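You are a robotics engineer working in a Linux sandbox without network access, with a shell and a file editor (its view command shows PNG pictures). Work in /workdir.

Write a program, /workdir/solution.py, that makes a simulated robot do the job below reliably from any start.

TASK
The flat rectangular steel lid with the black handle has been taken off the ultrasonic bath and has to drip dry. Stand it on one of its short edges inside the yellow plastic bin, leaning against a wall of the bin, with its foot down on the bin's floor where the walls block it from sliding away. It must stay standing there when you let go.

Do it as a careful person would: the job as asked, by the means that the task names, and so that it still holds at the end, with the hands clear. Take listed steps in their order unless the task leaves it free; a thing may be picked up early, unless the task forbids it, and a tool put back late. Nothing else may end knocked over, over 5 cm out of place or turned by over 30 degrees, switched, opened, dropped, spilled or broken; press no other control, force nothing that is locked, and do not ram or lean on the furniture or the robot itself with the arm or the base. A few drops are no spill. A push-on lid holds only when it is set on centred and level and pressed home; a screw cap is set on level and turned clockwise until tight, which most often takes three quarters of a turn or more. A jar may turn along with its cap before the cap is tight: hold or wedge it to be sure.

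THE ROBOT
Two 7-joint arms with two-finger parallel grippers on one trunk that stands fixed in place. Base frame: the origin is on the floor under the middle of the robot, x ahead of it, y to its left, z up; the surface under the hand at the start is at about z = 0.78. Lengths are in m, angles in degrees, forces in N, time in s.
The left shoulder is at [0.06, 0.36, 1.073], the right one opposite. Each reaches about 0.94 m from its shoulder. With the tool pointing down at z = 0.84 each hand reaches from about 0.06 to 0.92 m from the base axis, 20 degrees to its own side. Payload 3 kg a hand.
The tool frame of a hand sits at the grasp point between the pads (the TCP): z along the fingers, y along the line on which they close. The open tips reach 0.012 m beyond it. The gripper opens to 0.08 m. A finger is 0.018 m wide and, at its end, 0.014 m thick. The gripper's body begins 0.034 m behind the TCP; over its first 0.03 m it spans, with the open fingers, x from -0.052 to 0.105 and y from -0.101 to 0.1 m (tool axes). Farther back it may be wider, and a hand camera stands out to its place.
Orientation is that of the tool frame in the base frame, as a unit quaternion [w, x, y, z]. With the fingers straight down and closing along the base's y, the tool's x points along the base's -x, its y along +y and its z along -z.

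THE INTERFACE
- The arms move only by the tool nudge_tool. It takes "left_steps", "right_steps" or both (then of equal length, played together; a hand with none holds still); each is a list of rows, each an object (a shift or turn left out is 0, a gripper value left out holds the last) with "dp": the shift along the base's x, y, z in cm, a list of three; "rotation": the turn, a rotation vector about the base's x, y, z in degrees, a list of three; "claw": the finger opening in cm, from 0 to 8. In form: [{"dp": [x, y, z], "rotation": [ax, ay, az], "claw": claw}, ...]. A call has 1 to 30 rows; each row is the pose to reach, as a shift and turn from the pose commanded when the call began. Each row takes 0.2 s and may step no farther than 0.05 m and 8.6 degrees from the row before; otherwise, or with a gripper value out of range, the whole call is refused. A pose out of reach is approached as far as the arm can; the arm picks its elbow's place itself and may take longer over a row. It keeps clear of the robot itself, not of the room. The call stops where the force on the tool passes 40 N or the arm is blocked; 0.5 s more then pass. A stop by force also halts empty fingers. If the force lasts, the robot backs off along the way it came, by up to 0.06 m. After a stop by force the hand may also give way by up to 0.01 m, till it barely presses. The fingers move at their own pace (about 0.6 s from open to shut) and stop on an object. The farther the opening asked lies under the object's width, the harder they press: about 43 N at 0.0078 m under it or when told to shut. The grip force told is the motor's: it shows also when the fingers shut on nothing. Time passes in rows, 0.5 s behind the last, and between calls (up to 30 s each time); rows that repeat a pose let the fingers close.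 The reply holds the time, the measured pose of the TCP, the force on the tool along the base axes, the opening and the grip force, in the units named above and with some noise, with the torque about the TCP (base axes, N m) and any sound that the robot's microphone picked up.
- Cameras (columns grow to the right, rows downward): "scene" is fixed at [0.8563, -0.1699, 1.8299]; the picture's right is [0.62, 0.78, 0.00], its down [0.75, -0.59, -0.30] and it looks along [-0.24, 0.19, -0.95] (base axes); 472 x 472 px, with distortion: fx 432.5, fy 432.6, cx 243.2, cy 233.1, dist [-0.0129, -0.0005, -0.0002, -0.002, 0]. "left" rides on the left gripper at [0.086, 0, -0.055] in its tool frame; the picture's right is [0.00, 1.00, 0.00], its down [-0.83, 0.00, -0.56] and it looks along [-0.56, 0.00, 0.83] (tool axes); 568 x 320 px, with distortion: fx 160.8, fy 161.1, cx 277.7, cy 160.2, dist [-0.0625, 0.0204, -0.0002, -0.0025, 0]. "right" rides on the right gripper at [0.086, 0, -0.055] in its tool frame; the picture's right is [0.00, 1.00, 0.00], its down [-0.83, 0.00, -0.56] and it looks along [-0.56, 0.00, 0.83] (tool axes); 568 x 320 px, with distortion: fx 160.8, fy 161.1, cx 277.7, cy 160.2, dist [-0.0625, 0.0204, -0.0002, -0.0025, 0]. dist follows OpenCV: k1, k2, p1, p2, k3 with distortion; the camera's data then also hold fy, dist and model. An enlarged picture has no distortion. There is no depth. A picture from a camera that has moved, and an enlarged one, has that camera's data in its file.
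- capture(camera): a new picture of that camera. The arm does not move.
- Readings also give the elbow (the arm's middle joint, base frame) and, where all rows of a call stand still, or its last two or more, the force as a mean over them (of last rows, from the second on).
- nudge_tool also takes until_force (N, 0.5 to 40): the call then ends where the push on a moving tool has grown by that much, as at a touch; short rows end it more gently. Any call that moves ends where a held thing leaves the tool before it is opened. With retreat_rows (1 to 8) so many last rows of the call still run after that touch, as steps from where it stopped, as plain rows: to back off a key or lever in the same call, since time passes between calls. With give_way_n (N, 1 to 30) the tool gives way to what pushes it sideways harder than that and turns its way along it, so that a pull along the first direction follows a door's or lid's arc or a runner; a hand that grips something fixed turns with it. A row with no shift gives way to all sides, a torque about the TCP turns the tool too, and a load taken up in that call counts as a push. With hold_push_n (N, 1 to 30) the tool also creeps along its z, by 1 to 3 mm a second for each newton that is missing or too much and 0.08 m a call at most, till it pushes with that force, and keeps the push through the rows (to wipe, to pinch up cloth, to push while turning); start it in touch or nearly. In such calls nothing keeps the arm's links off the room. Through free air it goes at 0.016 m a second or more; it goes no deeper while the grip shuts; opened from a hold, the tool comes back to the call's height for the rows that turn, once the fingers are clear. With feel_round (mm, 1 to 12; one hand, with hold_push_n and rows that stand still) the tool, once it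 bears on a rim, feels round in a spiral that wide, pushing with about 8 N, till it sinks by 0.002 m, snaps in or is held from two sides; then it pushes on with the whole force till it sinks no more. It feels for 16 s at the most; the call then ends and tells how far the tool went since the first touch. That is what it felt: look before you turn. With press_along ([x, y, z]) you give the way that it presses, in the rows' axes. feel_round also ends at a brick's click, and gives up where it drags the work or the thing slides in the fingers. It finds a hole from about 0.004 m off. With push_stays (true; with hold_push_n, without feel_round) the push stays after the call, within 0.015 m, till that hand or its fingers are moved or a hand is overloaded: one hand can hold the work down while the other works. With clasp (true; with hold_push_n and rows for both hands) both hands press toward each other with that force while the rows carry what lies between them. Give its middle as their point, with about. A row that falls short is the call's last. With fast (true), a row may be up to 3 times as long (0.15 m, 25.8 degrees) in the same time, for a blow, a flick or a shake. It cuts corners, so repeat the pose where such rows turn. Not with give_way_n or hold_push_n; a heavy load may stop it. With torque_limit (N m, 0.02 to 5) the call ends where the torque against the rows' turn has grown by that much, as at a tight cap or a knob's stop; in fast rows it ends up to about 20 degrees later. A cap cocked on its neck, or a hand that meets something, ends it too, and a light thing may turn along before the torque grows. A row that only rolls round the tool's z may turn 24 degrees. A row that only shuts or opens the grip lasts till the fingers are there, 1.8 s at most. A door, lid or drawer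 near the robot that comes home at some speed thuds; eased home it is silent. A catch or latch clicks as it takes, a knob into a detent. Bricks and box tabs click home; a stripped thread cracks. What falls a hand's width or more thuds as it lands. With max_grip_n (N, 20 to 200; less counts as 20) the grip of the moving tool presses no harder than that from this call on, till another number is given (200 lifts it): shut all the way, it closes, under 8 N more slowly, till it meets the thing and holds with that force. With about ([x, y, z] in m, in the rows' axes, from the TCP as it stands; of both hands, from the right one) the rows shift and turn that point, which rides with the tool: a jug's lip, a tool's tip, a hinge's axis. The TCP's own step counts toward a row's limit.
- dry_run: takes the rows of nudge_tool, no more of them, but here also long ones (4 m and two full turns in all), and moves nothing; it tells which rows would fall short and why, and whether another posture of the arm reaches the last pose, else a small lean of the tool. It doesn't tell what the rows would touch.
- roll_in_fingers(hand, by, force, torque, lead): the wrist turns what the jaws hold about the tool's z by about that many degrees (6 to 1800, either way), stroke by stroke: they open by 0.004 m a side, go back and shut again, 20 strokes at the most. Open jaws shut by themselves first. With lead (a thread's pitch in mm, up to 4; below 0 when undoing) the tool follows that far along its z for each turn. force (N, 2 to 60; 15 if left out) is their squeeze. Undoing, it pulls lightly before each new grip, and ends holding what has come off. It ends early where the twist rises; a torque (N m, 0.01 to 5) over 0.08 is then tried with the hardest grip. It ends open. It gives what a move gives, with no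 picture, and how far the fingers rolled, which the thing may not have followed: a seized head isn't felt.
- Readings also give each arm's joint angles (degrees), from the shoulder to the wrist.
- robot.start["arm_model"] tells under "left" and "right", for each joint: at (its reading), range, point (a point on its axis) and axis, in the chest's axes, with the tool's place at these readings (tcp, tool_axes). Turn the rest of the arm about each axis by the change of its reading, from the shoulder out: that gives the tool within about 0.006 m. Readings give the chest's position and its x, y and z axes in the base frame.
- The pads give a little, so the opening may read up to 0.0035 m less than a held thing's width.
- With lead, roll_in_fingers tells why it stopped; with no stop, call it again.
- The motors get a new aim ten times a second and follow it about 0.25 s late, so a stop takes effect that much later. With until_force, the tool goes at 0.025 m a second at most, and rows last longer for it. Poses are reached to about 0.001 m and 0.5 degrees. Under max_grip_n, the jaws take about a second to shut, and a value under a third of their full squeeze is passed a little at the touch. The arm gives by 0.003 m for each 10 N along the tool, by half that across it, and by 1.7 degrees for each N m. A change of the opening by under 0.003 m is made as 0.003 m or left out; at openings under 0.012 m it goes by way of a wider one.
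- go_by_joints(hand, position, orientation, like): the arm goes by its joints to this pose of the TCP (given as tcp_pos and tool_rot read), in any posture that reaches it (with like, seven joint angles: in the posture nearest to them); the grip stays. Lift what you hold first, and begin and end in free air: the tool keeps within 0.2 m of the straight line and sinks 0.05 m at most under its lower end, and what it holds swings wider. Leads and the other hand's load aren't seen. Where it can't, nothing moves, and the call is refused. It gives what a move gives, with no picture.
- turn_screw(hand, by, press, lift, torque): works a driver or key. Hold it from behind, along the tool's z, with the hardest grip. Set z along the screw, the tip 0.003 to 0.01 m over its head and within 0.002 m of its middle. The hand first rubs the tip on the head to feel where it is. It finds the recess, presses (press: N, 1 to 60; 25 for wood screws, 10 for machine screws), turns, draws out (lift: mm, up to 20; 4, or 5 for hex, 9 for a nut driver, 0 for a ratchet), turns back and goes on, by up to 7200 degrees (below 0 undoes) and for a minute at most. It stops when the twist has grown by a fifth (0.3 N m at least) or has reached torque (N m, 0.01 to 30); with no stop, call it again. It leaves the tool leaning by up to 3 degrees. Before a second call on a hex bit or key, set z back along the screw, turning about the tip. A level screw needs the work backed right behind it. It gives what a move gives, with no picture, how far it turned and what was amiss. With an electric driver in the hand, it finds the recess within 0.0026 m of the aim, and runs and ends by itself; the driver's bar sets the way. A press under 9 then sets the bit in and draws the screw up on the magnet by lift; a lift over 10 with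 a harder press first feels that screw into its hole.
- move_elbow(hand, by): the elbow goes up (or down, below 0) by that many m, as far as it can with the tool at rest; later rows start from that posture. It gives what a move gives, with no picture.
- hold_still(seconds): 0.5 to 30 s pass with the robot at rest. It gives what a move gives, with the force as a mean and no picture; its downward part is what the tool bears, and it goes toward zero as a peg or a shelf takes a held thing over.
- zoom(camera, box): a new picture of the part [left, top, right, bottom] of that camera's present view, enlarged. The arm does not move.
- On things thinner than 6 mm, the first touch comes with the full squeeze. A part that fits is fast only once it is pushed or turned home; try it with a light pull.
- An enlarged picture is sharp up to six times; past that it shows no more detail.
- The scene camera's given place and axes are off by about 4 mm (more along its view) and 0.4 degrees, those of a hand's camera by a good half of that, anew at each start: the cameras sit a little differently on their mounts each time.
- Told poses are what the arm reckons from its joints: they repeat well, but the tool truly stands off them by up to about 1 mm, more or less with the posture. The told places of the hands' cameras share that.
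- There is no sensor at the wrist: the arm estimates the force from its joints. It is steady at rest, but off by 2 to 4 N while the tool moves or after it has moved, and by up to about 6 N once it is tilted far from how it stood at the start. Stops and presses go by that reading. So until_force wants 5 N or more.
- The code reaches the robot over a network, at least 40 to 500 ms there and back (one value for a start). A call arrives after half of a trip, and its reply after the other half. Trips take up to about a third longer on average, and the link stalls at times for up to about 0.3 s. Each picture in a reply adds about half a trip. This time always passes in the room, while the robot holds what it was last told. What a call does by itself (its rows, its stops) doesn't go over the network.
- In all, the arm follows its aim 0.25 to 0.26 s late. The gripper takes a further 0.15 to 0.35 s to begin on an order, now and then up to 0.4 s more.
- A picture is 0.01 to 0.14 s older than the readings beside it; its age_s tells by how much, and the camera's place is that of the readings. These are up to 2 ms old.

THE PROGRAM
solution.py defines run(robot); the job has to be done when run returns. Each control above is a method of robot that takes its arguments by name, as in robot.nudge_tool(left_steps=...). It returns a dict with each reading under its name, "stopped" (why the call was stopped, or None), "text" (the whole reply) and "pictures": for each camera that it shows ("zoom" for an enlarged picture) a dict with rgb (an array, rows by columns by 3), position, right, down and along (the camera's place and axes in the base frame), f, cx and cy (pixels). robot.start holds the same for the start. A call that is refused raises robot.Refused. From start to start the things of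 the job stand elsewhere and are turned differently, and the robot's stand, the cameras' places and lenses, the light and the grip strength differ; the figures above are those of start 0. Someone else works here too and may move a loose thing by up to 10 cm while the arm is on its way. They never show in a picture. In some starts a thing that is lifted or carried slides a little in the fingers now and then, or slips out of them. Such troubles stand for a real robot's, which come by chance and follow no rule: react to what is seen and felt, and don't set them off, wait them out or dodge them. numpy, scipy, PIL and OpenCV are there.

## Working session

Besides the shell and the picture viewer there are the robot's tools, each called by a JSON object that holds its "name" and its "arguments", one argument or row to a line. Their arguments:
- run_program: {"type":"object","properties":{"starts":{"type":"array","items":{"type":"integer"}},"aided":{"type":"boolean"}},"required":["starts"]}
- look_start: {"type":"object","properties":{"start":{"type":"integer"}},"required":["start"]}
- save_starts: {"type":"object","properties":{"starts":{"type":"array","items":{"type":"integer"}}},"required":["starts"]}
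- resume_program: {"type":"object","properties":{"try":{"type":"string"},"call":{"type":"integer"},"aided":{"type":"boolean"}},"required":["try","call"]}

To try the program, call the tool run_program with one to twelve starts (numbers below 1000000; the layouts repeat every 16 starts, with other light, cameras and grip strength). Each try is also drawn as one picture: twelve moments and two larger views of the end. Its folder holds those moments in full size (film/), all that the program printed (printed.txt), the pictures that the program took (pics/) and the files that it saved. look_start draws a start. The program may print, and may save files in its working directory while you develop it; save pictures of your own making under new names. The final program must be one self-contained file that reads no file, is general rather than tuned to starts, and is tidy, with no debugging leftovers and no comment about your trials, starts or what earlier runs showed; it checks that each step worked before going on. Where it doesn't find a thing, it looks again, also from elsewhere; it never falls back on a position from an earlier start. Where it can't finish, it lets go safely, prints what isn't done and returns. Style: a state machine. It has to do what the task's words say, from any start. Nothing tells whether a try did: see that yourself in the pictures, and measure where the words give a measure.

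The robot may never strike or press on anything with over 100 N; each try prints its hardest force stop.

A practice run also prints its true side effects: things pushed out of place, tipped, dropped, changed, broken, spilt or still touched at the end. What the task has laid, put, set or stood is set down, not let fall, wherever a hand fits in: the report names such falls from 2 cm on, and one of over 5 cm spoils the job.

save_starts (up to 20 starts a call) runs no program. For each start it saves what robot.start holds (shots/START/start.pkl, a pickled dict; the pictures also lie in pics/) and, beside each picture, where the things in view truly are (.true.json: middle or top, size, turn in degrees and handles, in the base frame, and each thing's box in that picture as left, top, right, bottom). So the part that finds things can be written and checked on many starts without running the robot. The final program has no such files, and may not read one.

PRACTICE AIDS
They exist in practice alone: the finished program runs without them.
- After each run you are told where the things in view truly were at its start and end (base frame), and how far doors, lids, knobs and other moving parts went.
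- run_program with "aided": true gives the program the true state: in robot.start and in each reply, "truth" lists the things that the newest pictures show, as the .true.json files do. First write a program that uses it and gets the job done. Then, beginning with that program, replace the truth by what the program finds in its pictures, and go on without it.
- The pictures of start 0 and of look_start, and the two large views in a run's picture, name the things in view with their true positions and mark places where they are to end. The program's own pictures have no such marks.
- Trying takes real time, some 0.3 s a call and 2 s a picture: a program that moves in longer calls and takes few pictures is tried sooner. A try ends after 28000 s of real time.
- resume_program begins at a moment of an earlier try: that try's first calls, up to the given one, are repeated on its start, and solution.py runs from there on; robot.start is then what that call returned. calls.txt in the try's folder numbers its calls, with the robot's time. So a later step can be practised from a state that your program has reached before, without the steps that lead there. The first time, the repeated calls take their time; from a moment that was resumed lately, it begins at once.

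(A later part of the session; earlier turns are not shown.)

```bash
cd /workdir; cat src/a_head.py src/c_plan.py
```

```text
"""Stand the bath lid on a short edge in the yellow bin.

The lid is wider than the bin, so it stands upright only on the skew: its foot cuts across a
corner of the bin, where both walls block it, and it leans on the opposite long wall.  One hand
lifts it by the handle and hands it to the other, which pinches its top edge and so stays outside
the bin while it sets the lid down.

Frames.  Lid: origin in the middle of the plate, x along its length toward the end that will be
on top, z toward the handle.  Bin: origin under its middle, x across it, y toward its back wall.
"""
from collections import namedtuple
from itertools import product

import cv2
import numpy as np
from scipy import ndimage
from scipy.spatial.transform import Rotation

HANDS = ("left", "right")
OTHER = {"left": "right", "right": "left"}

BENCH_Z = 0.78
LOW_THINGS_Z = 0.91            # the bin and the loose things on the bench stay under this height
LOW_DEPTH = 0.34               # farther back than this from the bench's front edge stand tall machines

SHELF_X, SHELF_Y = 0.42, 0.487  # shelves stand at the robot's left, behind this x and beyond this y

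LID_HALF = np.array([0.131, 0.084, 0.003])
LID_BEVEL = 0.0005
BAR_HEIGHT, BAR_HALF, BAR_RADIUS, BAR_BEND = 0.024, 0.041, 0.004, 0.010

BIN_HEIGHT, BIN_FLOOR, BIN_LIP = 0.125, 0.004, 0.069
BIN_RIM_HALF = np.array([0.0738, 0.1172])
BIN_BASE_HALF = np.array([0.0688, 0.1120])
BIN_INSIDE = np.array([0.071, 0.112])       # from the middle to the inner faces of the walls

X, Y, Z = np.eye(3)


# ---------------------------------------------------------------- poses

def unit(vectors):
    return vectors / np.maximum(np.linalg.norm(vectors, axis=-1, keepdims=True), 1e-9)


def dot(first, second):
    return np.sum(first * second, axis=-1)


def shift(x=0.0, y=0.0, z=0.0):
    pose = np.eye(4)
    pose[:3, 3] = x, y, z
    return pose


def turn(axis, degrees):
    pose = np.eye(4)
    pose[:3, :3] = Rotation.from_rotvec(axis * np.radians(degrees)).as_matrix()
    return pose


def inverse(pose):
    return np.linalg.inv(pose)


def apply(pose, points):
    """Points (m, 3) of a frame, for one pose or a stack of poses."""
    return points @ np.swapaxes(pose[..., :3, :3], -1, -2) + pose[..., None, :3, 3]


def turn_between(first, second):
    """Rotation vectors, in base axes, that take the first orientations to the second."""
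    change = second[..., :3, :3] @ np.swapaxes(first[..., :3, :3], -1, -2)
    return Rotation.from_matrix(change.reshape(-1, 3, 3)).as_rotvec().reshape(change.shape[:-1])


def apart(first, second):
    """Distance in m and angle in degrees between poses."""
    return (np.linalg.norm(second[..., :3, 3] - first[..., :3, 3], axis=-1),
            np.degrees(np.linalg.norm(turn_between(first, second), axis=-1)))


def blend(first, second, part):
    """The poses that lie this part of the way along straight moves."""
    first, second = np.broadcast_arrays(first, second)
    step = Rotation.from_rotvec(part * turn_between(first, second).reshape(-1, 3)).as_matrix()
    pose = first + part * (second - first)
    pose[..., :3, :3] = step.reshape(pose.shape[:-2] + (3, 3)) @ first[..., :3, :3]
    return pose


def heading(pose):
    return np.degrees(np.arctan2(pose[1, 0], pose[0, 0]))


def slope(lid):
    return np.degrees(np.arcsin(np.clip(lid[2, 0], -1, 1)))


def box_distance(points, half):
    """Signed distance from points to a box about the origin."""
    out = np.abs(points) - half
    return np.linalg.norm(np.maximum(out, 0), axis=-1) + np.minimum(out.max(axis=-1), 0)


# ---------------------------------------------------------------- planning

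TOOL_DOWN = turn(Y, 180)
STAND_OFF = shift(z=-0.07)     # tool poses begin and end this far back along the fingers
CARRY_Z = 0.925                # the lid's lowest edge while it is carried
DRAG_LENGTH = 0.09
END_FOR_END = turn(Z, 180)
BIN_CORNERS = list(product((1, -1), repeat=2))
CLEAR_Z = 1.13                 # an empty hand rises this high before it goes home
HANDLE_OPENING, PLATE_OPENING = 0.032, 0.055
OPEN_TIPS = np.array([(x, y, 1) for x, y in product((1, -1), repeat=2)]) * (0.009, HANDLE_OPENING / 2 + 0.014, 0.012)

# skew: between the lid's foot and the bin's long walls; gaps: from its corners to the long wall and the end wall
# height: of the foot over the bin's floor
Stance = namedtuple("Stance", "skew slope gaps height")
OVER_BIN = Stance(33, 82, (0.015, 0.025), CARRY_Z - BENCH_Z)
LOW_IN_BIN = Stance(33, 82, (0.015, 0.025), 0.014)
SEATED = Stance(47.5, 79, (-0.0015, -0.005), 0.009)       # the light bin yields, so that both walls come to touch
STANDING = Stance(46, 79, (0.0, 0.0), 0.0)
SLID_DOWN = Stance(0, 41, (0.0, 0.012), 0.0)              # the whole foot lies against the long wall

LID_POINTS = np.array([(x, y, -1) for x in np.linspace(-1, 1, 7) for y in (-1, 0, 1)]) * LID_HALF

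# tool: the tool's pose in the lid's frame
Grip = namedtuple("Grip", "tool cost")
# joints: the giver's, with the lid lifted
Picking = namedtuple("Picking", "lid grip joints cost")
# approach, placing: the taker's balls on those ways
Taking = namedtuple("Taking", "pinch approach placing cost")
# The giver lifts the lid with the grip and brings it to the meeting pose, where the other hand pinches it.
Plan = namedtuple("Plan", "giver lid grip meeting pinch cost")
# first, last: tool poses with the fingertips on the plate
Drag = namedtuple("Drag", "hand first last cost")


def handle_grip(pitch, roll, spin):
    """A grip on the handle's bar, drawn back where the open fingertips would scrape the plate."""
    tool = shift(z=BAR_HEIGHT - 0.002) @ turn(X, roll) @ turn(Y, pitch) @ turn(Z, spin) @ TOOL_DOWN
    scrape = max(LID_HALF[2] + 0.001 - apply(tool, OPEN_TIPS)[:, 2].min(), 0.0)
    return Grip(tool @ shift(z=scrape / tool[2, 2]), 0.8 * (pitch / 30) ** 2 + 3 * (roll / 20) ** 2)


def handle_grips():
    """The hand may lean along the bar (pitch) or across it (roll) for more reach."""
    return [handle_grip(*angles) for angles in product((0, 12, -12, 24, -24, 34, -34), (0, 10, -10, 20, -20), (0, 180))]


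def edge_pinches():
    """Pinches of the plate in the middle of its top edge or, where it holds less well, at a top corner."""
    depth = 0.019
    places = [(0, angle) for angle in (0, 12, -12, 24, -24)]
    places += [(side, side * angle) for side in (1, -1) for angle in range(0, 91, 15)]
    return [Grip(shift(LID_HALF[0] - depth, side * (LID_HALF[1] - depth)) @ turn(Z, angle) @ turn(Y, -90)
                 @ turn(Z, spin), 2.0 * abs(side))
            for (side, angle), spin in product(places, (90, -90))]


def across_corner(bin_pose, corner, stance):
    """The lid with its foot across a corner of the bin, leaning away from that corner."""
    skew, signs = np.radians(stance.skew), np.array(corner)
    x, y = signs * (BIN_INSIDE - stance.gaps - LID_HALF[1] * np.array([np.sin(skew), np.cos(skew)]))
    z = BIN_FLOOR + stance.height + 2 * LID_HALF[2] * np.cos(np.radians(stance.slope))
    toward = np.degrees(np.arctan2(-signs[1] * np.sin(skew), -signs[0] * np.cos(skew)))
    return bin_pose @ shift(x, y, z) @ turn(Z, toward) @ turn(Y, -stance.slope) @ shift(LID_HALF[0], 0, -LID_HALF[2])


def corner_faced(lid, bin_pose):
    return tuple(np.where((inverse(bin_pose) @ lid)[:2, 2] > 0, 1, -1))


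def reseated(lid, bin_pose):
    """The stance that keeps the foot on the walls, and is steeper by as much as the bin has turned away."""
    local = inverse(bin_pose) @ lid
    foot = apply(local, LID_POINTS[:3] * (1, 1, -1))[:, :2] * corner_faced(lid, bin_pose)
    skew = np.degrees(np.arctan2(*np.abs(local[:2, 1])))
    return SEATED._replace(slope=SEATED.slope + np.clip(SEATED.skew - skew, 0, 4),
                           gaps=BIN_INSIDE - foot.max(axis=0) - (0.0005, 0.002))


def leaning_way(bin_pose, corner):
    return np.array([across_corner(bin_pose, corner, stance) for stance in (OVER_BIN, LOW_IN_BIN, SEATED)])


def laid_flat(lid):
    return shift(*lid[:2, 3], BENCH_Z + LID_HALF[2]) @ turn(Z, heading(lid))


def raised(lid):
    return shift(z=max(CARRY_Z - apply(lid, LID_POINTS)[:, 2].min(), 0.0)) @ lid


def risen(tools):
    """Tool poses moved up, where they are lower, to the height from which a hand goes home."""
    tools = tools.copy()
    tools[..., 2, 3] = np.maximum(tools[..., 2, 3], CLEAR_Z)
    return tools


def bin_gap(points, bin_pose):
    local = apply(inverse(bin_pose), points) - BIN_HEIGHT / 2 * Z
    return box_distance(local, np.append(BIN_RIM_HALF, BIN_HEIGHT / 2))


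def lifted(lid, bin_pose):
    """The lid raised from where it lies, and drawn off the bin if it could catch on the rim from outside."""
    beside = -0.02 < bin_gap(apply(lid, LID_POINTS), bin_pose).min() < 0.03
    return shift(*(0.02 * beside * unit(lid[:2, 3] - bin_pose[:2, 3]))) @ raised(lid)


def gap_cost(gap, least=0.004, ample=0.035):
    return np.where(gap < least, np.inf, 2 * np.maximum(1 - gap / ample, 0) ** 2)


def lid_gap(balls, lid):
    """Least gap between the balls (n, m, 3) of an arm and the lid with its handle."""
    local = apply(inverse(lid), balls)
    bar = box_distance(local - BAR_HEIGHT / 2 * Z, np.array([BAR_HALF, 0, BAR_HEIGHT / 2]) + BAR_RADIUS)
    return (np.minimum(box_distance(local, LID_HALF), bar) - BALL_RADII[:balls.shape[-2]]).min(axis=-1)


def passing_gap(balls, lids):
    """For ways (n, moments, m, 3) of an arm, the least gap of each to its lid."""
    return np.min([lid_gap(moment, lids) for moment in np.swapaxes(balls, 0, 1)], axis=0)


def arms_gap(first, second):
    """Least gap between the balls of two arms, over all their moments."""
    between = first.reshape(-1, len(BALL_RADII), 1, 1, 3) - second.reshape(-1, len(BALL_RADII), 3)
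    return (np.linalg.norm(between, axis=-1) - BALL_RADII[:, None, None] - BALL_RADII).min()


class Planner:
    """Chooses grips and poses that the arms can follow without touching anything."""

    def __init__(self, arms, joints, bin_pose, bench):
        self.arms, self.joints, self.bin, self.bench = arms, joints, bin_pose, bench

    def room_gap(self, points, radii):
        """Least gap from balls (n, ..., m, 3) to the bench, the shelves, the bin and the other things.

        The outlines of the other things are rough, so they make a way dear but never rule it out.  The gap to
        the shelves counts double, for the left elbow has to work close beside them.
        """
        shelves = np.hypot(np.maximum(points[..., 0] - SHELF_X, 0), np.maximum(SHELF_Y - points[..., 1], 0))
        gaps = [np.minimum(bin_gap(points, self.bin), points[..., 2] - BENCH_Z) - radii, 2 * (shelves - radii),
                np.maximum(self.bench.gap(points) - radii, 0.008)]
        return np.minimum.reduce(gaps).reshape(len(points), -1).min(axis=1)

    def carry_cost(self, first, last, holds):
        """What it costs that a carried lid comes near the tall things between these tool poses."""
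        lids = np.array([blend(first, last, part) @ inverse(holds) for part in np.linspace(0.1, 1, 6)])
        return gap_cost(self.bench.distances(apply(lids, LID_POINTS))[1].min(axis=(0, 2)) + 0.004, ample=0.05)

    def travel(self, hand, joints, goals, parts=5, holds=None):
        """Follow one straight move after the other, counting strain, nearness and turning."""
        arm, cost, extra, balls = self.arms[hand], 0.0, 0.0, []
        for goal in goals:
            joints = np.broadcast_to(joints, (len(goal), 7))
            first = arm.forward(joints)[0]
            extra = extra + 0.002 * apart(first, goal)[1]
            if holds is not None:
                extra = extra + self.carry_cost(first, goal, holds)
            joints, strain, swept = arm.follow(joints, goal, parts)
            cost = np.maximum(cost, strain + gap_cost(self.room_gap(swept, BALL_RADII)))
            balls.append(swept)
        return Track(joints, cost + extra, np.concatenate(balls, axis=1))

    def meetings(self, keep=150):
        """Poses of the lid at which it can change hands, and their costs: best is free bench all round beneath it."""
        flat = np.array([shift(self.bench.edge + depth, y, BENCH_Z + 0.01) @ turn(Z, yaw)
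                         for depth, y, yaw in product((0.08, 0.14), np.arange(-0.12, 0.27, 0.055), range(0, 360, 20))])
        ground = apply(flat, LID_POINTS)
        room = np.minimum(bin_gap(ground, self.bin), self.bench.distances(ground)[0]).min(axis=1)
        costs = (2.5 * np.maximum(1 - room / 0.04, 0).clip(0, 1.5) ** 2 + np.abs(flat[:, 1, 3] - self.bin[1, 3])
                 + 0.03 / (flat[:, 0, 3] - self.bench.edge))
        best = np.argsort(costs)[:keep]
        return np.array([raised(pose @ turn(Y, -30)) for pose in flat[best]]), costs[best]

    def corner_cost(self, corner):
        """The lid should lean over free bench and not toward the machines behind it."""
        rest = leaning_way(self.bin, corner)[-1]
        room = self.bench.distances(apply(rest, LID_POINTS[-3:]))[0].min()
        return 8 * max(np.cos(np.radians(heading(rest))) - 0.2, 0) + gap_cost(room + 0.02)

    def placing(self, hand, joints, pinches, corners):
        """Carry the pinched lid into the bin, let go, and leave without touching it."""
        arm = self.arms[hand]
        ways = {corner: leaning_way(self.bin, corner) for corner in set(corners)}
        costs = {corner: self.corner_cost(corner) for corner in ways}
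        lids = np.array([ways[corner] for corner in corners])
        over, low, seated = np.swapaxes(lids @ pinches[:, None], 0, 1)
        carry = self.travel(hand, joints, [over], 8, pinches)
        lower = self.travel(hand, carry.joints, [low, seated, seated @ STAND_OFF, risen(seated @ STAND_OFF)], 2)
        cost = np.maximum(carry.cost, lower.cost) + [costs[corner] for corner in corners]
        cost += gap_cost(passing_gap(arm.sweep(lower.joints, arm.rest), lids[:, -1]), 0.01, 0.04)
        return Track(lower.joints, cost, np.concatenate([carry.balls, lower.balls], axis=1))

    def best_corner(self, hand, pinch):
        cost = self.placing(hand, self.joints[hand], np.array([pinch] * len(BIN_CORNERS)), BIN_CORNERS).cost
        return BIN_CORNERS[cost.argmin()] if np.isfinite(cost.min()) else None

    def viewpoint(self, holder, pinch, corner):
        """A pose from which the free hand's camera sees the face of the lid while it is set down, or None."""
        hand, lid = OTHER[holder], leaning_way(self.bin, corner)[0]
        working = self.placing(holder, self.joints[holder], pinch[None], [corner]).balls[0]
        tools = np.array([shift(*self.bin[:2, 3], CLEAR_Z) @ turn(Z, bearing) @ shift(-distance) @ turn(Y, -35)
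                          for bearing, distance in product(range(-90, 91, 10), (0.25, 0.32, 0.39))]) @ TOOL_DOWN
        way = self.arms[hand].swing(self.joints[hand], tools)
        gaps = np.minimum(passing_gap(way.balls, lid), [arms_gap(balls, working) for balls in way.balls])
        sight = tools[:, :2, 3] - lid[:2, 3]
        cost = (way.cost + gap_cost(gaps, 0.05, 0.10) + gap_cost(self.room_gap(way.balls, BALL_RADII), 0.015)
                + 3 * (1 - np.abs(unit(sight) @ lid[:2, 2])) ** 2 + 2 * np.linalg.norm(sight, axis=1))
        return tools[cost.argmin()] if np.isfinite(cost.min()) else None

    def approach(self, hand, goals):
        """Swing to stand off the first tool poses, then go straight to them and to the others."""
        come = self.arms[hand].swing(self.joints[hand], goals[0] @ STAND_OFF)
        track = self.travel(hand, come.joints, goals, 3)
        cost = np.maximum(come.cost + gap_cost(self.room_gap(come.balls, BALL_RADII)), track.cost)
        return Track(track.joints, cost + 0.15 * np.abs(come.joints - self.joints[hand]).max(axis=1),
                     np.concatenate([come.balls, track.balls], axis=1))

    def pickings(self, hand, lid, keep=10):
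        """The easiest ways to take the lid by its handle and lift it."""
        ways = list(product((lid, lid @ END_FOR_END), handle_grips()))
        tools = np.array([pose @ grip.tool for pose, grip in ways])
        track = self.approach(hand, [tools, lifted(lid, self.bin) @ inverse(lid) @ tools])
        cost = track.cost + [grip.cost for _, grip in ways]
        cost[lid_gap(apply(tools, HAND_BALLS[:, :3]), np.array([pose for pose, _ in ways])) < 0.002] = np.inf
        return [Picking(ways[i][0], ways[i][1].tool, track.joints[i], cost[i])
                for i in np.argsort(cost)[:keep] if np.isfinite(cost[i])]

    def usable_pinches(self):
        """Pinches and corners of the bin that leave the gripper clear of the lid and, at the end, of the room."""
        found = []
        for pinch, corner in product(edge_pinches(), BIN_CORNERS):
            balls = apply(pinch.tool, HAND_BALLS[:, :3])[None]
            if lid_gap(balls, np.eye(4))[0] > 0.0:
                placed = apply(leaning_way(self.bin, corner)[-1], balls)
                if np.isfinite(gap_cost(self.room_gap(placed, HAND_BALLS[:, 3])))[0]:
                    found.append((pinch, corner))
        return found

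    def takings(self, hand, meetings):
        """For each meeting pose, ways to pinch the lid there and to set it in the bin, cheapest first."""
        ways = list(product(range(len(meetings)), self.usable_pinches()))
        where = np.array([index for index, _ in ways])
        pinches = np.array([pinch.tool for _, (pinch, _) in ways])
        corners = [corner for _, (_, corner) in ways]
        cost = np.array([pinch.cost for _, (pinch, _) in ways])
        tools = meetings[where] @ pinches
        rest = {corner: leaning_way(self.bin, corner)[-1] for corner in BIN_CORNERS}
        rests = np.array([rest[corner] for corner in corners]) @ pinches
        arm = self.arms[hand]
        near = np.flatnonzero(arm.may_reach(tools) & arm.may_reach(rests) & (apart(tools, rests)[1] < 130))
        if not len(near):
            return {}
        come = self.approach(hand, [tools[near]])
        clear = passing_gap(come.balls[:, :SWEEP_PARTS], meetings[where[near]])
        cost[near] += come.cost + gap_cost(clear, 0.02, 0.05)
        good = np.isfinite(cost[near])
        if not good.any():
            return {}
        near, approach = near[good], come.balls[good]
        place = self.placing(hand, come.joints[good], pinches[near], [corners[i] for i in near])
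        total = cost[near] + place.cost
        found = {}
        for i in np.argsort(total)[:np.isfinite(total).sum()]:
            found.setdefault(where[near[i]], []).append(Taking(pinches[near[i]], approach[i], place.balls[i], total[i]))
        return found

    def hand_over(self, giver, pickings):
        """The cheapest plan for a giver that has one of these pickings."""
        meetings, meeting_costs = self.meetings()
        takings = self.takings(OTHER[giver], meetings) if pickings else {}
        ways = list(product(pickings, takings))
        if not ways:
            return None
        where = [index for _, index in ways]
        grips = np.array([picking.grip for picking, _ in ways])
        tools = meetings[where] @ grips
        bring = self.travel(giver, np.array([picking.joints for picking, _ in ways]), [tools], 8, grips)
        leave = self.travel(giver, bring.joints, [tools @ STAND_OFF], 2)
        home = self.arms[giver].sweep(leave.joints, self.arms[giver].rest)
        costs = bring.cost + leave.cost / 2 + meeting_costs[where]
        options = sorted(((costs[i] + picking.cost + taking.cost, i, n) for i, (picking, index) in enumerate(ways)
                          for n, taking in enumerate(takings[index][:14]) if np.isfinite(costs[i])))
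        waiting = self.arms[OTHER[giver]].balls(self.joints[OTHER[giver]][None])
        best = None
        for cost, i, n in options[:1500]:
            if best and cost >= best.cost:
                break
            picking, index = ways[i]
            pinch, approach, placing, _ = takings[index][n]
            gap = min(arms_gap(bring.balls[i], waiting), arms_gap(approach, bring.balls[i, -1]),
                      arms_gap(np.concatenate([leave.balls[i], home[i]]), approach[-1]), arms_gap(placing, home[i, -1]))
            cost += gap_cost(gap, 0.02, 0.07) + gap_cost(lid_gap(home[i], meetings[index]).min())
            if np.isfinite(cost) and (best is None or cost < best.cost):
                best = Plan(giver, picking.lid, picking.grip, meetings[index], pinch, float(cost))
        return best

    def whole_job(self, lid):
        plans = [self.hand_over(hand, self.pickings(hand, lid)) for hand in HANDS]
        return min(filter(None, plans), key=lambda plan: plan.cost, default=None)

    def dragging(self, lid):
        """The easiest way to pull a far lid toward a shoulder with the fingertips on its plate, or None."""
        drags = []
        for hand, aside in product(HANDS, range(-45, 46, 15)):
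            x, y, _ = self.arms[hand].shoulder - lid[:3, 3]
            frame = shift(*lid[:3, 3]) @ turn(Z, np.degrees(np.arctan2(y, x)) + aside)
            out = np.min((LID_HALF[:2] - 0.025) / np.maximum(np.abs(frame[:3, 0] @ lid[:3, :2]), 1e-6))
            firsts = np.array([frame @ shift(out, 0, LID_HALF[2] + 0.018) @ turn(Z, -aside) @ turn(Y, pitch)
                               @ turn(Z, spin) @ TOOL_DOWN for pitch, spin in product((15, 25, 35, 45), (0, 180))])
            pull = shift(*(DRAG_LENGTH * frame[:3, 0]))
            swept = np.concatenate([apply(blend(lid, pull @ lid, part), LID_POINTS) for part in (0.5, 1)])
            room = np.minimum(bin_gap(swept, self.bin), np.maximum(self.bench.distances(swept)[0], 0.008)).min()
            costs = self.approach(hand, [firsts, pull @ firsts]).cost + gap_cost(room) + (aside / 45) ** 2
            drags += [Drag(hand, first, pull @ first, cost) for first, cost in zip(firsts, costs) if np.isfinite(cost)]
        return min(drags, key=lambda drag: drag.cost, default=None)
```

```bash
cd /workdir; cat src/b_arm.py src/f_robot.py
```

```text
# ---------------------------------------------------------------- arms

# Joint angles at which the hands wait, high over the bench's edge; the left elbow is tucked in.
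REST = {"left": (-26, -23, 23, 123, 9, 79, -5), "right": (6, -20, 4, 126, 1, 75, 9)}
TUCKED_Y = 0.28
SWEEP_PARTS = 10

# Balls (x, y, z, radius) in the tool frame that cover the gripper's body, its camera and the wrist.
HAND_BALLS = np.array(
    [(0, y, -0.064, 0.032) for y in (-0.075, -0.038, 0, 0.038, 0.075)]
    + [(0.086, 0, -0.062, 0.026), (0.05, 0, -0.09, 0.025), (-0.028, 0, -0.07, 0.026),
       (0, 0, -0.125, 0.05), (0, 0, -0.175, 0.055), (0, 0, -0.235, 0.055)])
# Balls on the forearm: how far from the elbow to the wrist, how far along the axis of the nearer one, radius.
FOREARM_BALLS = np.array([(0, 0.06, 0.058), (0, -0.06, 0.058), (0.25, 0, 0.075), (0.5, 0, 0.075), (0.75, 0, 0.075),
                          (1, 0.06, 0.065), (1, -0.06, 0.065)])
BALL_RADII = np.concatenate([HAND_BALLS[:, 3], FOREARM_BALLS[:, 2]])


def finger_balls(opening):
    return np.array([(0, side * (opening / 2 + out), z, radius) for side in (1, -1)
                     for out, z, radius in ((0.007, 0.004, 0.012), (0.011, -0.012, 0.013), (0.016, -0.028, 0.016))])


Track = namedtuple("Track", "joints cost balls")


class Arm:
    """Kinematics of one arm, for many postures at once."""

    def __init__(self, start, hand):
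        model = start["arm_model"][hand]
        axes, origin = np.array(start["chest axes"]), np.array(start["chest position"])
        self.at = np.radians(model["at"])
        self.low, self.high = np.radians(model["range"]).T
        self.points = np.array(model["point"]) @ axes + origin
        self.axes = np.array(model["axis"]) @ axes
        self.axes /= np.linalg.norm(self.axes, axis=1, keepdims=True)
        self.crosses = np.cross(np.eye(3), self.axes[:, None])
        self.tool = shift(*(np.array(model["tcp"]) @ axes + origin))
        self.tool[:3, :3] = Rotation.from_matrix((np.array(model["tool_axes"]) @ axes).T).as_matrix()
        self.shoulder = self.points[0]
        self.last_joint = apply(inverse(self.tool), self.points[6:])[0]
        self.wrist_offset = np.linalg.norm(self.points[6] - self.points[5])
        self.span = (np.linalg.norm(self.points[3] - self.points[1])
                     + np.linalg.norm(self.points[5] - self.points[3]))
        self.rest = np.radians(REST[hand])
        self.parked = self.forward(self.rest[None])[0][0]

    def forward(self, joints):
        """Tool poses, and a point and the axis of each joint."""
        pose = np.tile(np.eye(4), (len(joints), 1, 1))
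        link = pose.copy()
        points, axes = [], []
        for point, axis, cross, angle in zip(self.points, self.axes, self.crosses, (joints - self.at).T):
            points.append(pose[:, :3, :3] @ point + pose[:, :3, 3])
            axes.append(pose[:, :3, :3] @ axis)
            angle = angle[:, None, None]
            link[:, :3, :3] = np.eye(3) + np.sin(angle) * cross + (1 - np.cos(angle)) * (cross @ cross)
            link[:, :3, 3] = point - link[:, :3, :3] @ point
            pose = pose @ link
        return pose @ self.tool, np.stack(points, 1), np.stack(axes, 1)

    def balls(self, joints):
        tool, points, axes = self.forward(joints)
        part, aside = FOREARM_BALLS[:, :1], FOREARM_BALLS[:, 1:2]
        forearm = (1 - part) * (points[:, 3:4] + aside * axes[:, 3:4]) + part * (points[:, 5:6] + aside * axes[:, 5:6])
        return np.concatenate([apply(tool, HAND_BALLS[:, :3]), forearm], axis=1)

    def may_reach(self, tools):
        """A quick test: could the wrist lie near enough to the shoulder?"""
        joint = apply(tools, self.last_joint[None])[:, 0] - self.shoulder
        along = np.abs(np.sum(joint * tools[:, :3, 2], axis=1))
        across = np.sqrt(np.sum(joint ** 2, axis=1) - along ** 2) - self.wrist_offset
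        return np.hypot(along, across) < self.span

    def step(self, joints, goal, tuck=False):
        """One damped step toward the goals.  The spare freedom eases the joints, and may tuck the elbow in."""
        tool, points, axes = self.forward(joints)
        error = np.hstack([goal[:, :3, 3] - tool[:, :3, 3], 0.3 * turn_between(tool, goal)])
        columns = np.concatenate([np.cross(axes, tool[:, None, :3, 3] - points), 0.3 * axes], axis=2)
        jacobian = np.swapaxes(columns, 1, 2)
        relief = 0.25 * (np.maximum(self.low + 0.45 - joints, 0) - np.maximum(joints - self.high + 0.45, 0))
        if tuck:
            outward = np.cross(axes[:, :3], points[:, 3:4] - points[:, :3])[..., 1]
            relief[:, :3] -= 30 * np.clip(points[:, 3, 1:2] - TUCKED_Y, 0, 0.04) * outward
        error -= (jacobian @ relief[..., None])[..., 0]
        weights = np.linalg.solve(jacobian @ columns + 2e-4 * np.eye(6), error[..., None])
        change = (columns @ weights)[..., 0] + relief
        change /= np.maximum(np.abs(change).max(axis=1, keepdims=True) / 0.35, 1)
        return np.clip(joints + change, self.low, self.high)

    def strain(self, joints, goal):
        """A cost that grows near the ends of the joints and of the reach, and is endless off the goal."""
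        tool, points, _ = self.forward(joints)
        distance, angle = apart(tool, goal)
        room = np.degrees(np.minimum(joints - self.low, self.high - joints).min(axis=1))
        slack = self.span - np.linalg.norm(points[:, 5] - self.shoulder, axis=1)
        strain = np.maximum(1 - room / 20, 0) ** 2 + np.maximum(1 - slack / 0.03, 0) ** 2
        return np.where((distance > 0.003) | (angle > 1.5) | (strain > 0.7), np.inf, 3 * strain)

    def postures(self, joints, goal, parts, tuck=False):
        """The postures along straight tool moves, each with its aim."""
        joints = np.broadcast_to(joints, (len(goal), 7))
        first = self.forward(joints)[0]
        for part in np.arange(1, parts + 1) / parts:
            aim = blend(first, goal, part)
            for _ in range(4):
                joints = self.step(joints, aim, tuck)
            yield joints, aim

    def follow(self, joints, goal, parts=6):
        """Straight tool moves, in which the arm finds its own posture."""
        postures, aims = zip(*self.postures(joints, goal, parts))
        return Track(postures[-1], np.max(list(map(self.strain, postures, aims)), axis=0),
                     np.stack(list(map(self.balls, postures)), axis=1))

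    def sweep(self, first, last):
        """The arm's balls as it goes by its joints from the first postures to the last."""
        parts = np.arange(1, SWEEP_PARTS + 1) / SWEEP_PARTS
        return np.stack([self.balls(first + part * (last - first)) for part in parts], axis=1)

    def swing(self, joints, goal):
        """Moves by the joints, to postures with the elbow tucked in."""
        last = list(self.postures(joints, goal, 6, tuck=True))[-1][0]
        for tuck in [True] * 10 + [False] * 3:
            last = self.step(last, goal, tuck)
        return Track(last, self.strain(last, goal), self.sweep(joints, last))



# ---------------------------------------------------------------- the robot's hands and eyes

class Trouble(Exception):
    """A step did not go as it should."""


# The longest shift and turn of one row.
Pace = namedtuple("Pace", "metres degrees")
FREE, LOADED, CAREFUL, GENTLE = Pace(0.035, 6), Pace(0.025, 5), Pace(0.015, 3), Pace(0.005, 1.5)
FEELING = Pace(0.0015, 0.5)

CAMERAS = ("scene", *HANDS)
TOUCH = 10                     # N
PRESS_DOWN = {"hold_push_n": 10, "press_along": [0, 0, -1]}


class Hands:
    """Moves the arms and keeps their latest readings."""

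    def __init__(self, robot):
        self.robot, self.readings = robot, robot.start
        self.arms = {hand: Arm(robot.start, hand) for hand in HANDS}

    def tool(self, hand):
        w, x, y, z = self.readings[f"{hand}_tool_rot"]
        pose = shift(*self.readings[f"{hand}_tcp_pos"])
        pose[:3, :3] = Rotation.from_quat([x, y, z, w]).as_matrix()
        return pose

    def joints(self):
        return {hand: np.radians(self.readings[f"{hand}_joint angles"]) for hand in HANDS}

    def holds(self, hand):
        return 0.003 < self.readings[f"{hand}_width"] < 0.012

    def upward_force(self, hand):
        return self.readings[f"{hand}_force"][2]

    def is_at(self, hand, goal, metres=0.006, degrees=3):
        distance, angle = apart(self.tool(hand), goal)
        return distance < metres and angle < degrees

    def balls(self):
        """Balls (x, y, z, radius) that cover both arms."""
        found = []
        for hand, joints in self.joints().items():
            fingers = finger_balls(self.readings[f"{hand}_width"])
            found.append(np.column_stack([self.arms[hand].balls(joints[None])[0], BALL_RADII]))
            found.append(np.column_stack([apply(self.tool(hand), fingers[:, :3]), fingers[:, 3]]))
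        return np.concatenate(found)

    def wait(self, seconds):
        self.readings = self.robot.hold_still(seconds=seconds)

    def fingers(self, hand, opening):
        self.readings = self.robot.nudge_tool(**{f"{hand}_steps": [{"claw": 100 * opening}] * 2})

    def press(self, hand):
        self.readings = self.robot.nudge_tool(**{f"{hand}_steps": [{}] * 6}, **PRESS_DOWN)

    def drive(self, hand, goal, pace, load=None, **options):
        """A straight move that starts and ends softly.  It arches where the load (points in the tool frame) dips."""
        tool = self.tool(hand)
        distance, angle = apart(tool, goal)
        count = min(int(max(distance / pace.metres, angle / pace.degrees)) + 2, 30)
        speeds = np.minimum(np.minimum(np.arange(count), np.arange(count)[::-1]) + 1, 3)
        aims = np.array([blend(tool, goal, part) for part in np.cumsum(speeds) / speeds.sum()])
        if load is not None:
            least = apply(np.array([tool, goal]), load)[..., 2].min()
            aims[:, 2, 3] += np.maximum(least - apply(aims, load)[..., 2].min(axis=1), 0)
        rows = [{"dp": (100 * (aim - tool)[:3, 3]).tolist(), "rotation": np.degrees(turn_between(tool, aim)).tolist()}
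                for aim in aims]
        self.readings = self.robot.nudge_tool(**{f"{hand}_steps": rows}, **options)

    def check_arrival(self, hand, goal):
        if self.readings["stopped"] or not self.is_at(hand, goal):
            raise Trouble(f"the {hand} hand did not arrive: {self.readings['stopped'] or 'out of reach'}")

    def move(self, hand, goal, pace, **options):
        """A straight move that has to arrive."""
        self.drive(hand, goal, pace, **options)
        self.check_arrival(hand, goal)

    def swing(self, hand, goal, posture=None):
        """Go through free air by the joints, which fixes the arm's posture at the end."""
        if posture is None:
            posture = self.arms[hand].swing(self.joints()[hand], goal[None]).joints[0]
        x, y, z, w = Rotation.from_matrix(goal[:3, :3]).as_quat().tolist()
        try:
            self.readings = self.robot.go_by_joints(hand=hand, position=goal[:3, 3].tolist(), orientation=[w, x, y, z],
                                                    like=np.degrees(posture).tolist())
        except self.robot.Refused:
            self.drive(hand, goal, FREE)
        self.check_arrival(hand, goal)

    def go_home(self, hand):
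        arm = self.arms[hand]
        if np.degrees(np.abs(self.joints()[hand] - arm.rest)).max() > 8:
            self.swing(hand, arm.parked, arm.rest)

    def withdraw(self, hand):
        """Draw an empty hand back along its fingers, up, and out of the way."""
        if not self.is_at(hand, self.arms[hand].parked, 0.05, 20):
            self.drive(hand, self.tool(hand) @ STAND_OFF, CAREFUL)
            if not self.is_at(hand, risen(self.tool(hand))):
                self.drive(hand, risen(self.tool(hand)), FREE)
        self.go_home(hand)


class Eyes:
    """Takes pictures, and learns from the hands' cameras how far the scene camera is off."""

    def __init__(self, robot, hands):
        self.robot, self.hands = robot, hands
        self.mounts = dict.fromkeys(HANDS, Mount(np.zeros(3), 0.0018, 0.005))
        self.mounts["scene"] = Mount(np.zeros(3), 0.004, 0.007)
        self.first_views = {camera: self.view(camera, robot.start["pictures"][camera]) for camera in CAMERAS}
        self.first_tools = {hand: hands.tool(hand) for hand in HANDS}

    def view(self, camera, picture):
        return View(camera, picture, self.hands.balls(), self.mounts[camera])

    def whole(self, camera):
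        return self.view(camera, self.robot.capture(camera=camera)["pictures"][camera])

    def close_ups(self, points):
        """From each camera that has these points before it, the part of its picture round them."""
        views = []
        for camera, first in self.first_views.items():
            back = self.first_tools[camera] @ inverse(self.hands.tool(camera)) if camera in HANDS else np.eye(4)
            box = first.box(apply(back, points))
            if box and np.max(np.subtract(box[2:], box[:2]) / first.size) > 0.75:
                views.append(self.whole(camera))
            elif box:
                views.append(self.view(camera, self.robot.zoom(camera=camera, box=box)["pictures"]["zoom"]))
        return views

    def calibrate(self, fit):
        correction = self.mounts["scene"].correction - fit.offsets.get("scene", 0.0)
        self.mounts["scene"] = Mount(correction, 0.0025, 0.002)
```

```bash
cd /workdir; cat dev/harness.py; cat dev/ed.py; ls dev; cut -c1-200 runs/054_start2117/calls.txt | sed -n 30,50p; ls runs/054_start2117/pics | tail -40
```

```text
# ======== dev harness
import pickle, sys, time, traceback
class Proxy:
    def __init__(s,robot):
        s._r=robot; s.start=robot.start; s.Refused=robot.Refused; s.log=[('start',{},robot.start)]; s.T={}; s.cases=[]; s.upd(robot.start); s.clock=0
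    def upd(s,r):
        t=r.get('truth')
        if t:
            for o in (t['things'] if isinstance(t,dict) else t): s.T[o['name']]=o
    def __getattr__(s,name):
        def f(**kw):
            r=getattr(s._r,name)(**kw); s.log.append((name,kw,r)); s.upd(r)
            if 'clock' in r:
                s.clock=r['clock']
                extra=[l for l in r['text'].split('\n') if l.strip() and not l.startswith(('left','right','clock','chest','stop','hardest'))]
                hs=[h for h in HANDS if h+'_steps' in kw or kw.get('hand')==h]
                print(f'  #{len(s.log)-1} {name} t={s.clock}',*[f"{h} n={len(kw.get(h+'_steps',[]))} p={r[h+'_tcp_pos']} F={r[h+'_force']} w={r[h+'_width']} g={r[h+'_grasp_force']} q={np.round(r[h+'_joint angles']).astype(int).tolist()}" for h in hs],('like '+str(np.round(np.subtract(r[kw['hand']+'_joint angles'],kw['like'])).astype(int).tolist()) if 'like' in kw else ''),f"ey={r['left_elbow'][1]:.3f}" if 'left' in hs else '',r['stopped'] or '',*extra)
            return r
        return f
def _instrument(P):
    G=globals(); np.set_printoptions(precision=1,suppress=True,linewidth=200)
    def wrap(name,thing):
        f=G[name]
        def g(views,*a,**k):
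            if G.get('_depth'): return f(views,*a,**k)
            G['_depth']=1
            try: r=f(views,*a,**k)
            finally: G['_depth']=0
            T=P.T.get(thing); e=''
            if len(views)>1: P.cases.append(dict(name=name,n=len(P.log)-1,views=[(v.camera,v.index,v.balls,tuple(v.mount)) for v in views],args=a,pose=r.pose,T=dict(P.T)))
            if T:
                c=apply(r.pose,np.array([[0,0,.0125 if thing=='bath lid' else .0625]]))[0]
                e=f"ERR {1000*(c-T['centre'])} {(heading(r.pose)-T['yaw']+90)%180-90:.1f}"
            d=''
            if name=='fit_held_lid':
                c=inverse(a[0])@r.pose@a[1]; d=f'slid {1000*c[:3,3]} {np.degrees(turn_between(np.eye(4),c))}'
            if len(views)>1: print(f"    #{len(P.log)-1} {name} {''.join(v.camera[0] for v in views)} {score(r):.2f}",'/'.join(f'{r.match[k]:.2f}' for k in sorted(r.match)),np.round(r.pose[:3,3],3).tolist(),f'hd {heading(r.pose):.0f} sl {slope(r.pose):.1f}',d,e)
            return r
        G[name]=g
    for n in ('fit_lying_lid','fit_held_lid','fit_standing_lid'): wrap(n,'bath lid')
    wrap('fit_bin','parts bin')
    f0=Eyes.view
    def view(self,camera,picture):
        v=f0(self,camera,picture); v.index=len(P.log)-1; return v
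    Eyes.view=view
    def st(name):
        f=getattr(Job,name)
        def g(self):
            print('STATE',name); t=time.process_time(); r=f(self)
            if name=='choose' and self.plan:
                p=self.plan; print(f"  PLAN {p.giver} cost {p.cost:.2f} gripz {np.round(p.grip[:3,2],2).tolist()} meet {np.round(p.meeting[:3,3],2).tolist()} yaw {heading(p.meeting):.0f} pinch {np.round(p.pinch[:2,3],3).tolist()} dir {np.round(p.pinch[:2,2],2).tolist()} edge {self.bench.edge:.3f} cpu {time.process_time()-t:.1f}")
            return r
        g.__name__=name; setattr(Job,name,g)
    for n in 'survey choose fetch grasp lift hand_over carry lower seat set_down loosen take_up release check recover put_back give_up'.split(): st(n)
_run=run
def run(robot):
    real=sys.stdout; sys.stdout=out=open('out.txt','w',buffering=1)
    P=Proxy(robot); _instrument(P)
    try: _run(P)
    except Exception: traceback.print_exc(file=out)
    finally:
        sys.stdout=real; out.close(); pickle.dump(P.log,open('log.pkl','wb')); pickle.dump(P.cases,open('cases.pkl','wb'))
        print(*[l.strip()[:90] for l in open('out.txt') if l.startswith(('The lid','Setback','Done','Not done','Traceback'))],sep=' | ')
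def sub(f,a,b):
    f='/workdir/src/'+f if not f.startswith('dev/') else '/workdir/'+f
    s=open(f).read(); assert s.count(a)==1,(f,s.count(a),a); open(f,'w').write(s.replace(a,b))
def between(f,a,b,new):
    f='/workdir/src/'+f
    s=open(f).read(); i=s.index(a); j=s.index(b,i); open(f,'w').write(s[:i]+new+s[j:])
aided1.py
aided2.py
cases.py
common.py
draw.py
ed.py
exp_base.py
force_drag.py
force_drop.py
force_fault.py
force_rim.py
force_slide.py
force_watch.py
harness.py
lib.py
replay.py
resume_loosen.py
resume_low.py
resume_open.py
resume_seat.py
resume_shim.py
slip.py
solution_v2_41deg.py
solution_v3_steep.py
solution_v4.py
solution_v5.py
solution_v7.py
statics.py
step_release.py
summ.py
t_2040.py
t_2040b.py
t_2040c.py
t_2089.py
t_2089b.py
t_bias.py
t_cover.py
t_elbow.py
t_far.py
t_far2.py
t_feet.py
t_feet2.py
t_feet3.py
t_flip.py
t_held.py
t_jumps.py
t_log.py
t_margin.py
t_model.py
t_plain.py
t_plan.py
t_release.py
t_sag.py
t_score.py
t_shelf.py
t_slips.py
t_stand.py
t_view.py
t_vis.py
t_where.py
unused.py
30 37.1 s nudge_tool
31 40.7 s nudge_tool
32 42.7 s nudge_tool
33 44.3 s nudge_tool
34 46.2 s nudge_tool
35 47.6 s nudge_tool
36 50.1 s go_by_joints
37 50.4 s capture
38 50.8 s capture
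39 51.2 s capture
40 56.0 s nudge_tool
41 58.8 s go_by_joints
42 59.1 s zoom
43 59.5 s zoom
44 60.0 s capture
45 61.7 s nudge_tool
46 62.0 s zoom
47 62.5 s zoom
48 62.9 s capture
49 69.4 s nudge_tool
50 69.6 s zoom
056_zoom.json
056_zoom.png
057_right.json
057_right.png
060_zoom.json
060_zoom.png
061_zoom.json
061_zoom.png
062_right.json
062_right.png
064_zoom.json
064_zoom.png
065_zoom.json
065_zoom.png
067_right.json
067_right.png
071_zoom.json
071_zoom.png
072_zoom.json
072_zoom.png
073_right.json
073_right.png
081_zoom.json
081_zoom.png
083_zoom.json
083_zoom.png
084_right.json
084_right.png
091_zoom.json
091_zoom.png
092_zoom.json
092_zoom.png
093_right.json
093_right.png
096_zoom.json
096_zoom.png
097_zoom.json
097_zoom.png
098_right.json
098_right.png
```

```bash
cd /workdir; cat src/*.py dev/harness.py > solution.py
```

```text
(no output)
```

{"name": "run_program", "arguments": {
  "starts": [2117,2118],
  "aided": true
}}

```text
start 2117: the program ran to its end; ended at 179 s after 122 calls; force stops 0; side effects: none; picture: runs/055_start2117/film.png
truly, at the start (base frame, m): bath lid middle [0.766, 0.263, 0.796], turned -26.0 degrees; parts bin middle [0.865, -0.022, 0.842], turned 106.0 degrees; valve spring middle [0.722, -0.279, 0.805], turned -90.0 degrees; valve spring middle [0.722, -0.321, 0.805], turned -50.0 degrees; engine valve middle [0.78, -0.279, 0.835], turned -90.0 degrees; engine valve middle [0.78, -0.321, 0.835], turned -90.0 degrees; valve spring middle [0.722, -0.363, 0.805], turned -10.0 degrees; engine valve middle [0.78, -0.363, 0.835], turned -90.0 degrees; valve spring middle [0.722, -0.405, 0.805], turned 30.0 degrees
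truly, at the end (base frame, m): bath lid middle [0.895, -0.015, 0.882], turned -85.0 degrees; parts bin middle [0.875, 0.006, 0.842], turned 95.0 degrees; valve spring middle [0.722, -0.279, 0.805], turned -90.0 degrees; valve spring middle [0.722, -0.321, 0.805], turned -50.0 degrees; valve spring middle [0.722, -0.363, 0.805], turned -10.0 degrees; valve spring middle [0.722, -0.405, 0.805], turned 30.0 degrees
truly, parts that move: measure button slides from 0 (shut) to 4 (open) mm: -0 at the start, -0 to -0 on the way, -0 at the end; tester probe slides from 0 (shut) to 110 (open) mm: 0 at the start, 0 to 0 on the way, 0 at the end; rinse water lever turns from 0 (shut) to 80 (open) degrees: 0 at the start, 0 to 0 on the way, 0 at the end; air valve lever turns from 0 (shut) to 90 (open) degrees: 0 at the start, 0 to 0 on the way, 0 at the end; blow-off hood turns from 0 (shut) to 105 (open) degrees: -0 at the start, -0 to -0 on the way, -0 at the end; air pressure selector turns from -45 (shut) to 45 (open) degrees: 45 at the start, 45 to 45 on the way, 45 at the end
The lid does not rest on the wall; it is seated again. | Setback in seat: the right hand did not arrive: out of reach | Setback in recover: the right hand did not arrive: out of reach | Setback in recover: the right hand did not arrive: out of reach | Setback in recover: the right hand did not arrive: out of reach | Setback in recover: the right hand did not arrive: out of reach | Setback in recover: the right hand did not arrive: out of reach | Setback in recover: the right hand did not arrive: out of reach | Setback in recover: the right hand did not arrive: out of reach | Setback in recover: the right hand did not arrive: out of reach | Setback in recover: the right hand did not arrive: out of reach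 | Setback in recover: the right hand did not arrive: out of reach | Setback in recover: the right hand did not arrive: out of reach | Setback in recover: the right hand did not arrive: out of reach | Setback in recover: the right hand did not arrive: out of reach | Setback in recover: the right hand did not arrive: out of reach | Setback in recover: the right hand did not arrive: out of reach | Setback in recover: the right hand did not arrive: out of reach | Not done: the lid does not stand in the bin.

start 2118: the program ran to its end; ended at 177 s after 140 calls; force stops 0; side effects: none; picture: runs/055_start2118/film.png
truly, at the start (base frame, m): bath lid middle [0.707, 0.297, 0.796], turned -3.0 degrees; parts bin middle [0.732, 0.05, 0.842], turned 107.0 degrees; valve spring middle [0.672, -0.227, 0.805], turned -90.0 degrees; valve spring middle [0.672, -0.269, 0.805], turned -50.0 degrees; engine valve middle [0.73, -0.227, 0.835], turned -90.0 degrees; engine valve middle [0.73, -0.269, 0.835], turned -90.0 degrees; valve spring middle [0.672, -0.311, 0.805], turned -10.0 degrees; engine valve middle [0.73, -0.311, 0.835], turned -90.0 degrees; valve spring middle [0.672, -0.353, 0.805], turned 30.0 degrees
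truly, at the end (base frame, m): bath lid middle [0.773, 0.051, 0.882], turned 95.0 degrees; parts bin middle [0.754, 0.073, 0.842], turned 95.0 degrees; valve spring middle [0.672, -0.269, 0.805], turned -50.0 degrees; valve spring middle [0.672, -0.311, 0.805], turned -10.0 degrees; valve spring middle [0.672, -0.227, 0.805], turned -90.0 degrees; valve spring middle [0.672, -0.353, 0.805], turned 30.0 degrees; engine valve middle [0.73, -0.269, 0.835], turned -90.0 degrees; engine valve middle [0.73, -0.311, 0.835], turned -90.0 degrees; engine valve middle [0.73, -0.227, 0.835], turned -90.0 degrees; engine valve middle [0.73, -0.353, 0.835], turned -90.0 degrees; long steel tray middle [0.7, -0.327, 0.791], turned -90.0 degrees
truly, parts that move: measure button slides from 0 (shut) to 4 (open) mm: -0 at the start, -0 to -0 on the way, -0 at the end; tester probe slides from 0 (shut) to 110 (open) mm: 0 at the start, 0 to 0 on the way, 0 at the end; air valve lever turns from 0 (shut) to 90 (open) degrees: 0 at the start, 0 to 0 on the way, 0 at the end; rinse water lever turns from 0 (shut) to 80 (open) degrees: 0 at the start, 0 to 0 on the way, 0 at the end; blow-off hood turns from 0 (shut) to 105 (open) degrees: -0 at the start, -0 to -0 on the way, -0 at the end; air pressure selector turns from -45 (shut) to 45 (open) degrees: 45 at the start, 45 to 45 on the way, 45 at the end
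Setback in lift: the left hand did not arrive: stopped in row 5 (left hand): the held thin | The lid does not rest on the wall; it is seated again. | Done: the lid leans in the bin, 48 degrees from upright.
```

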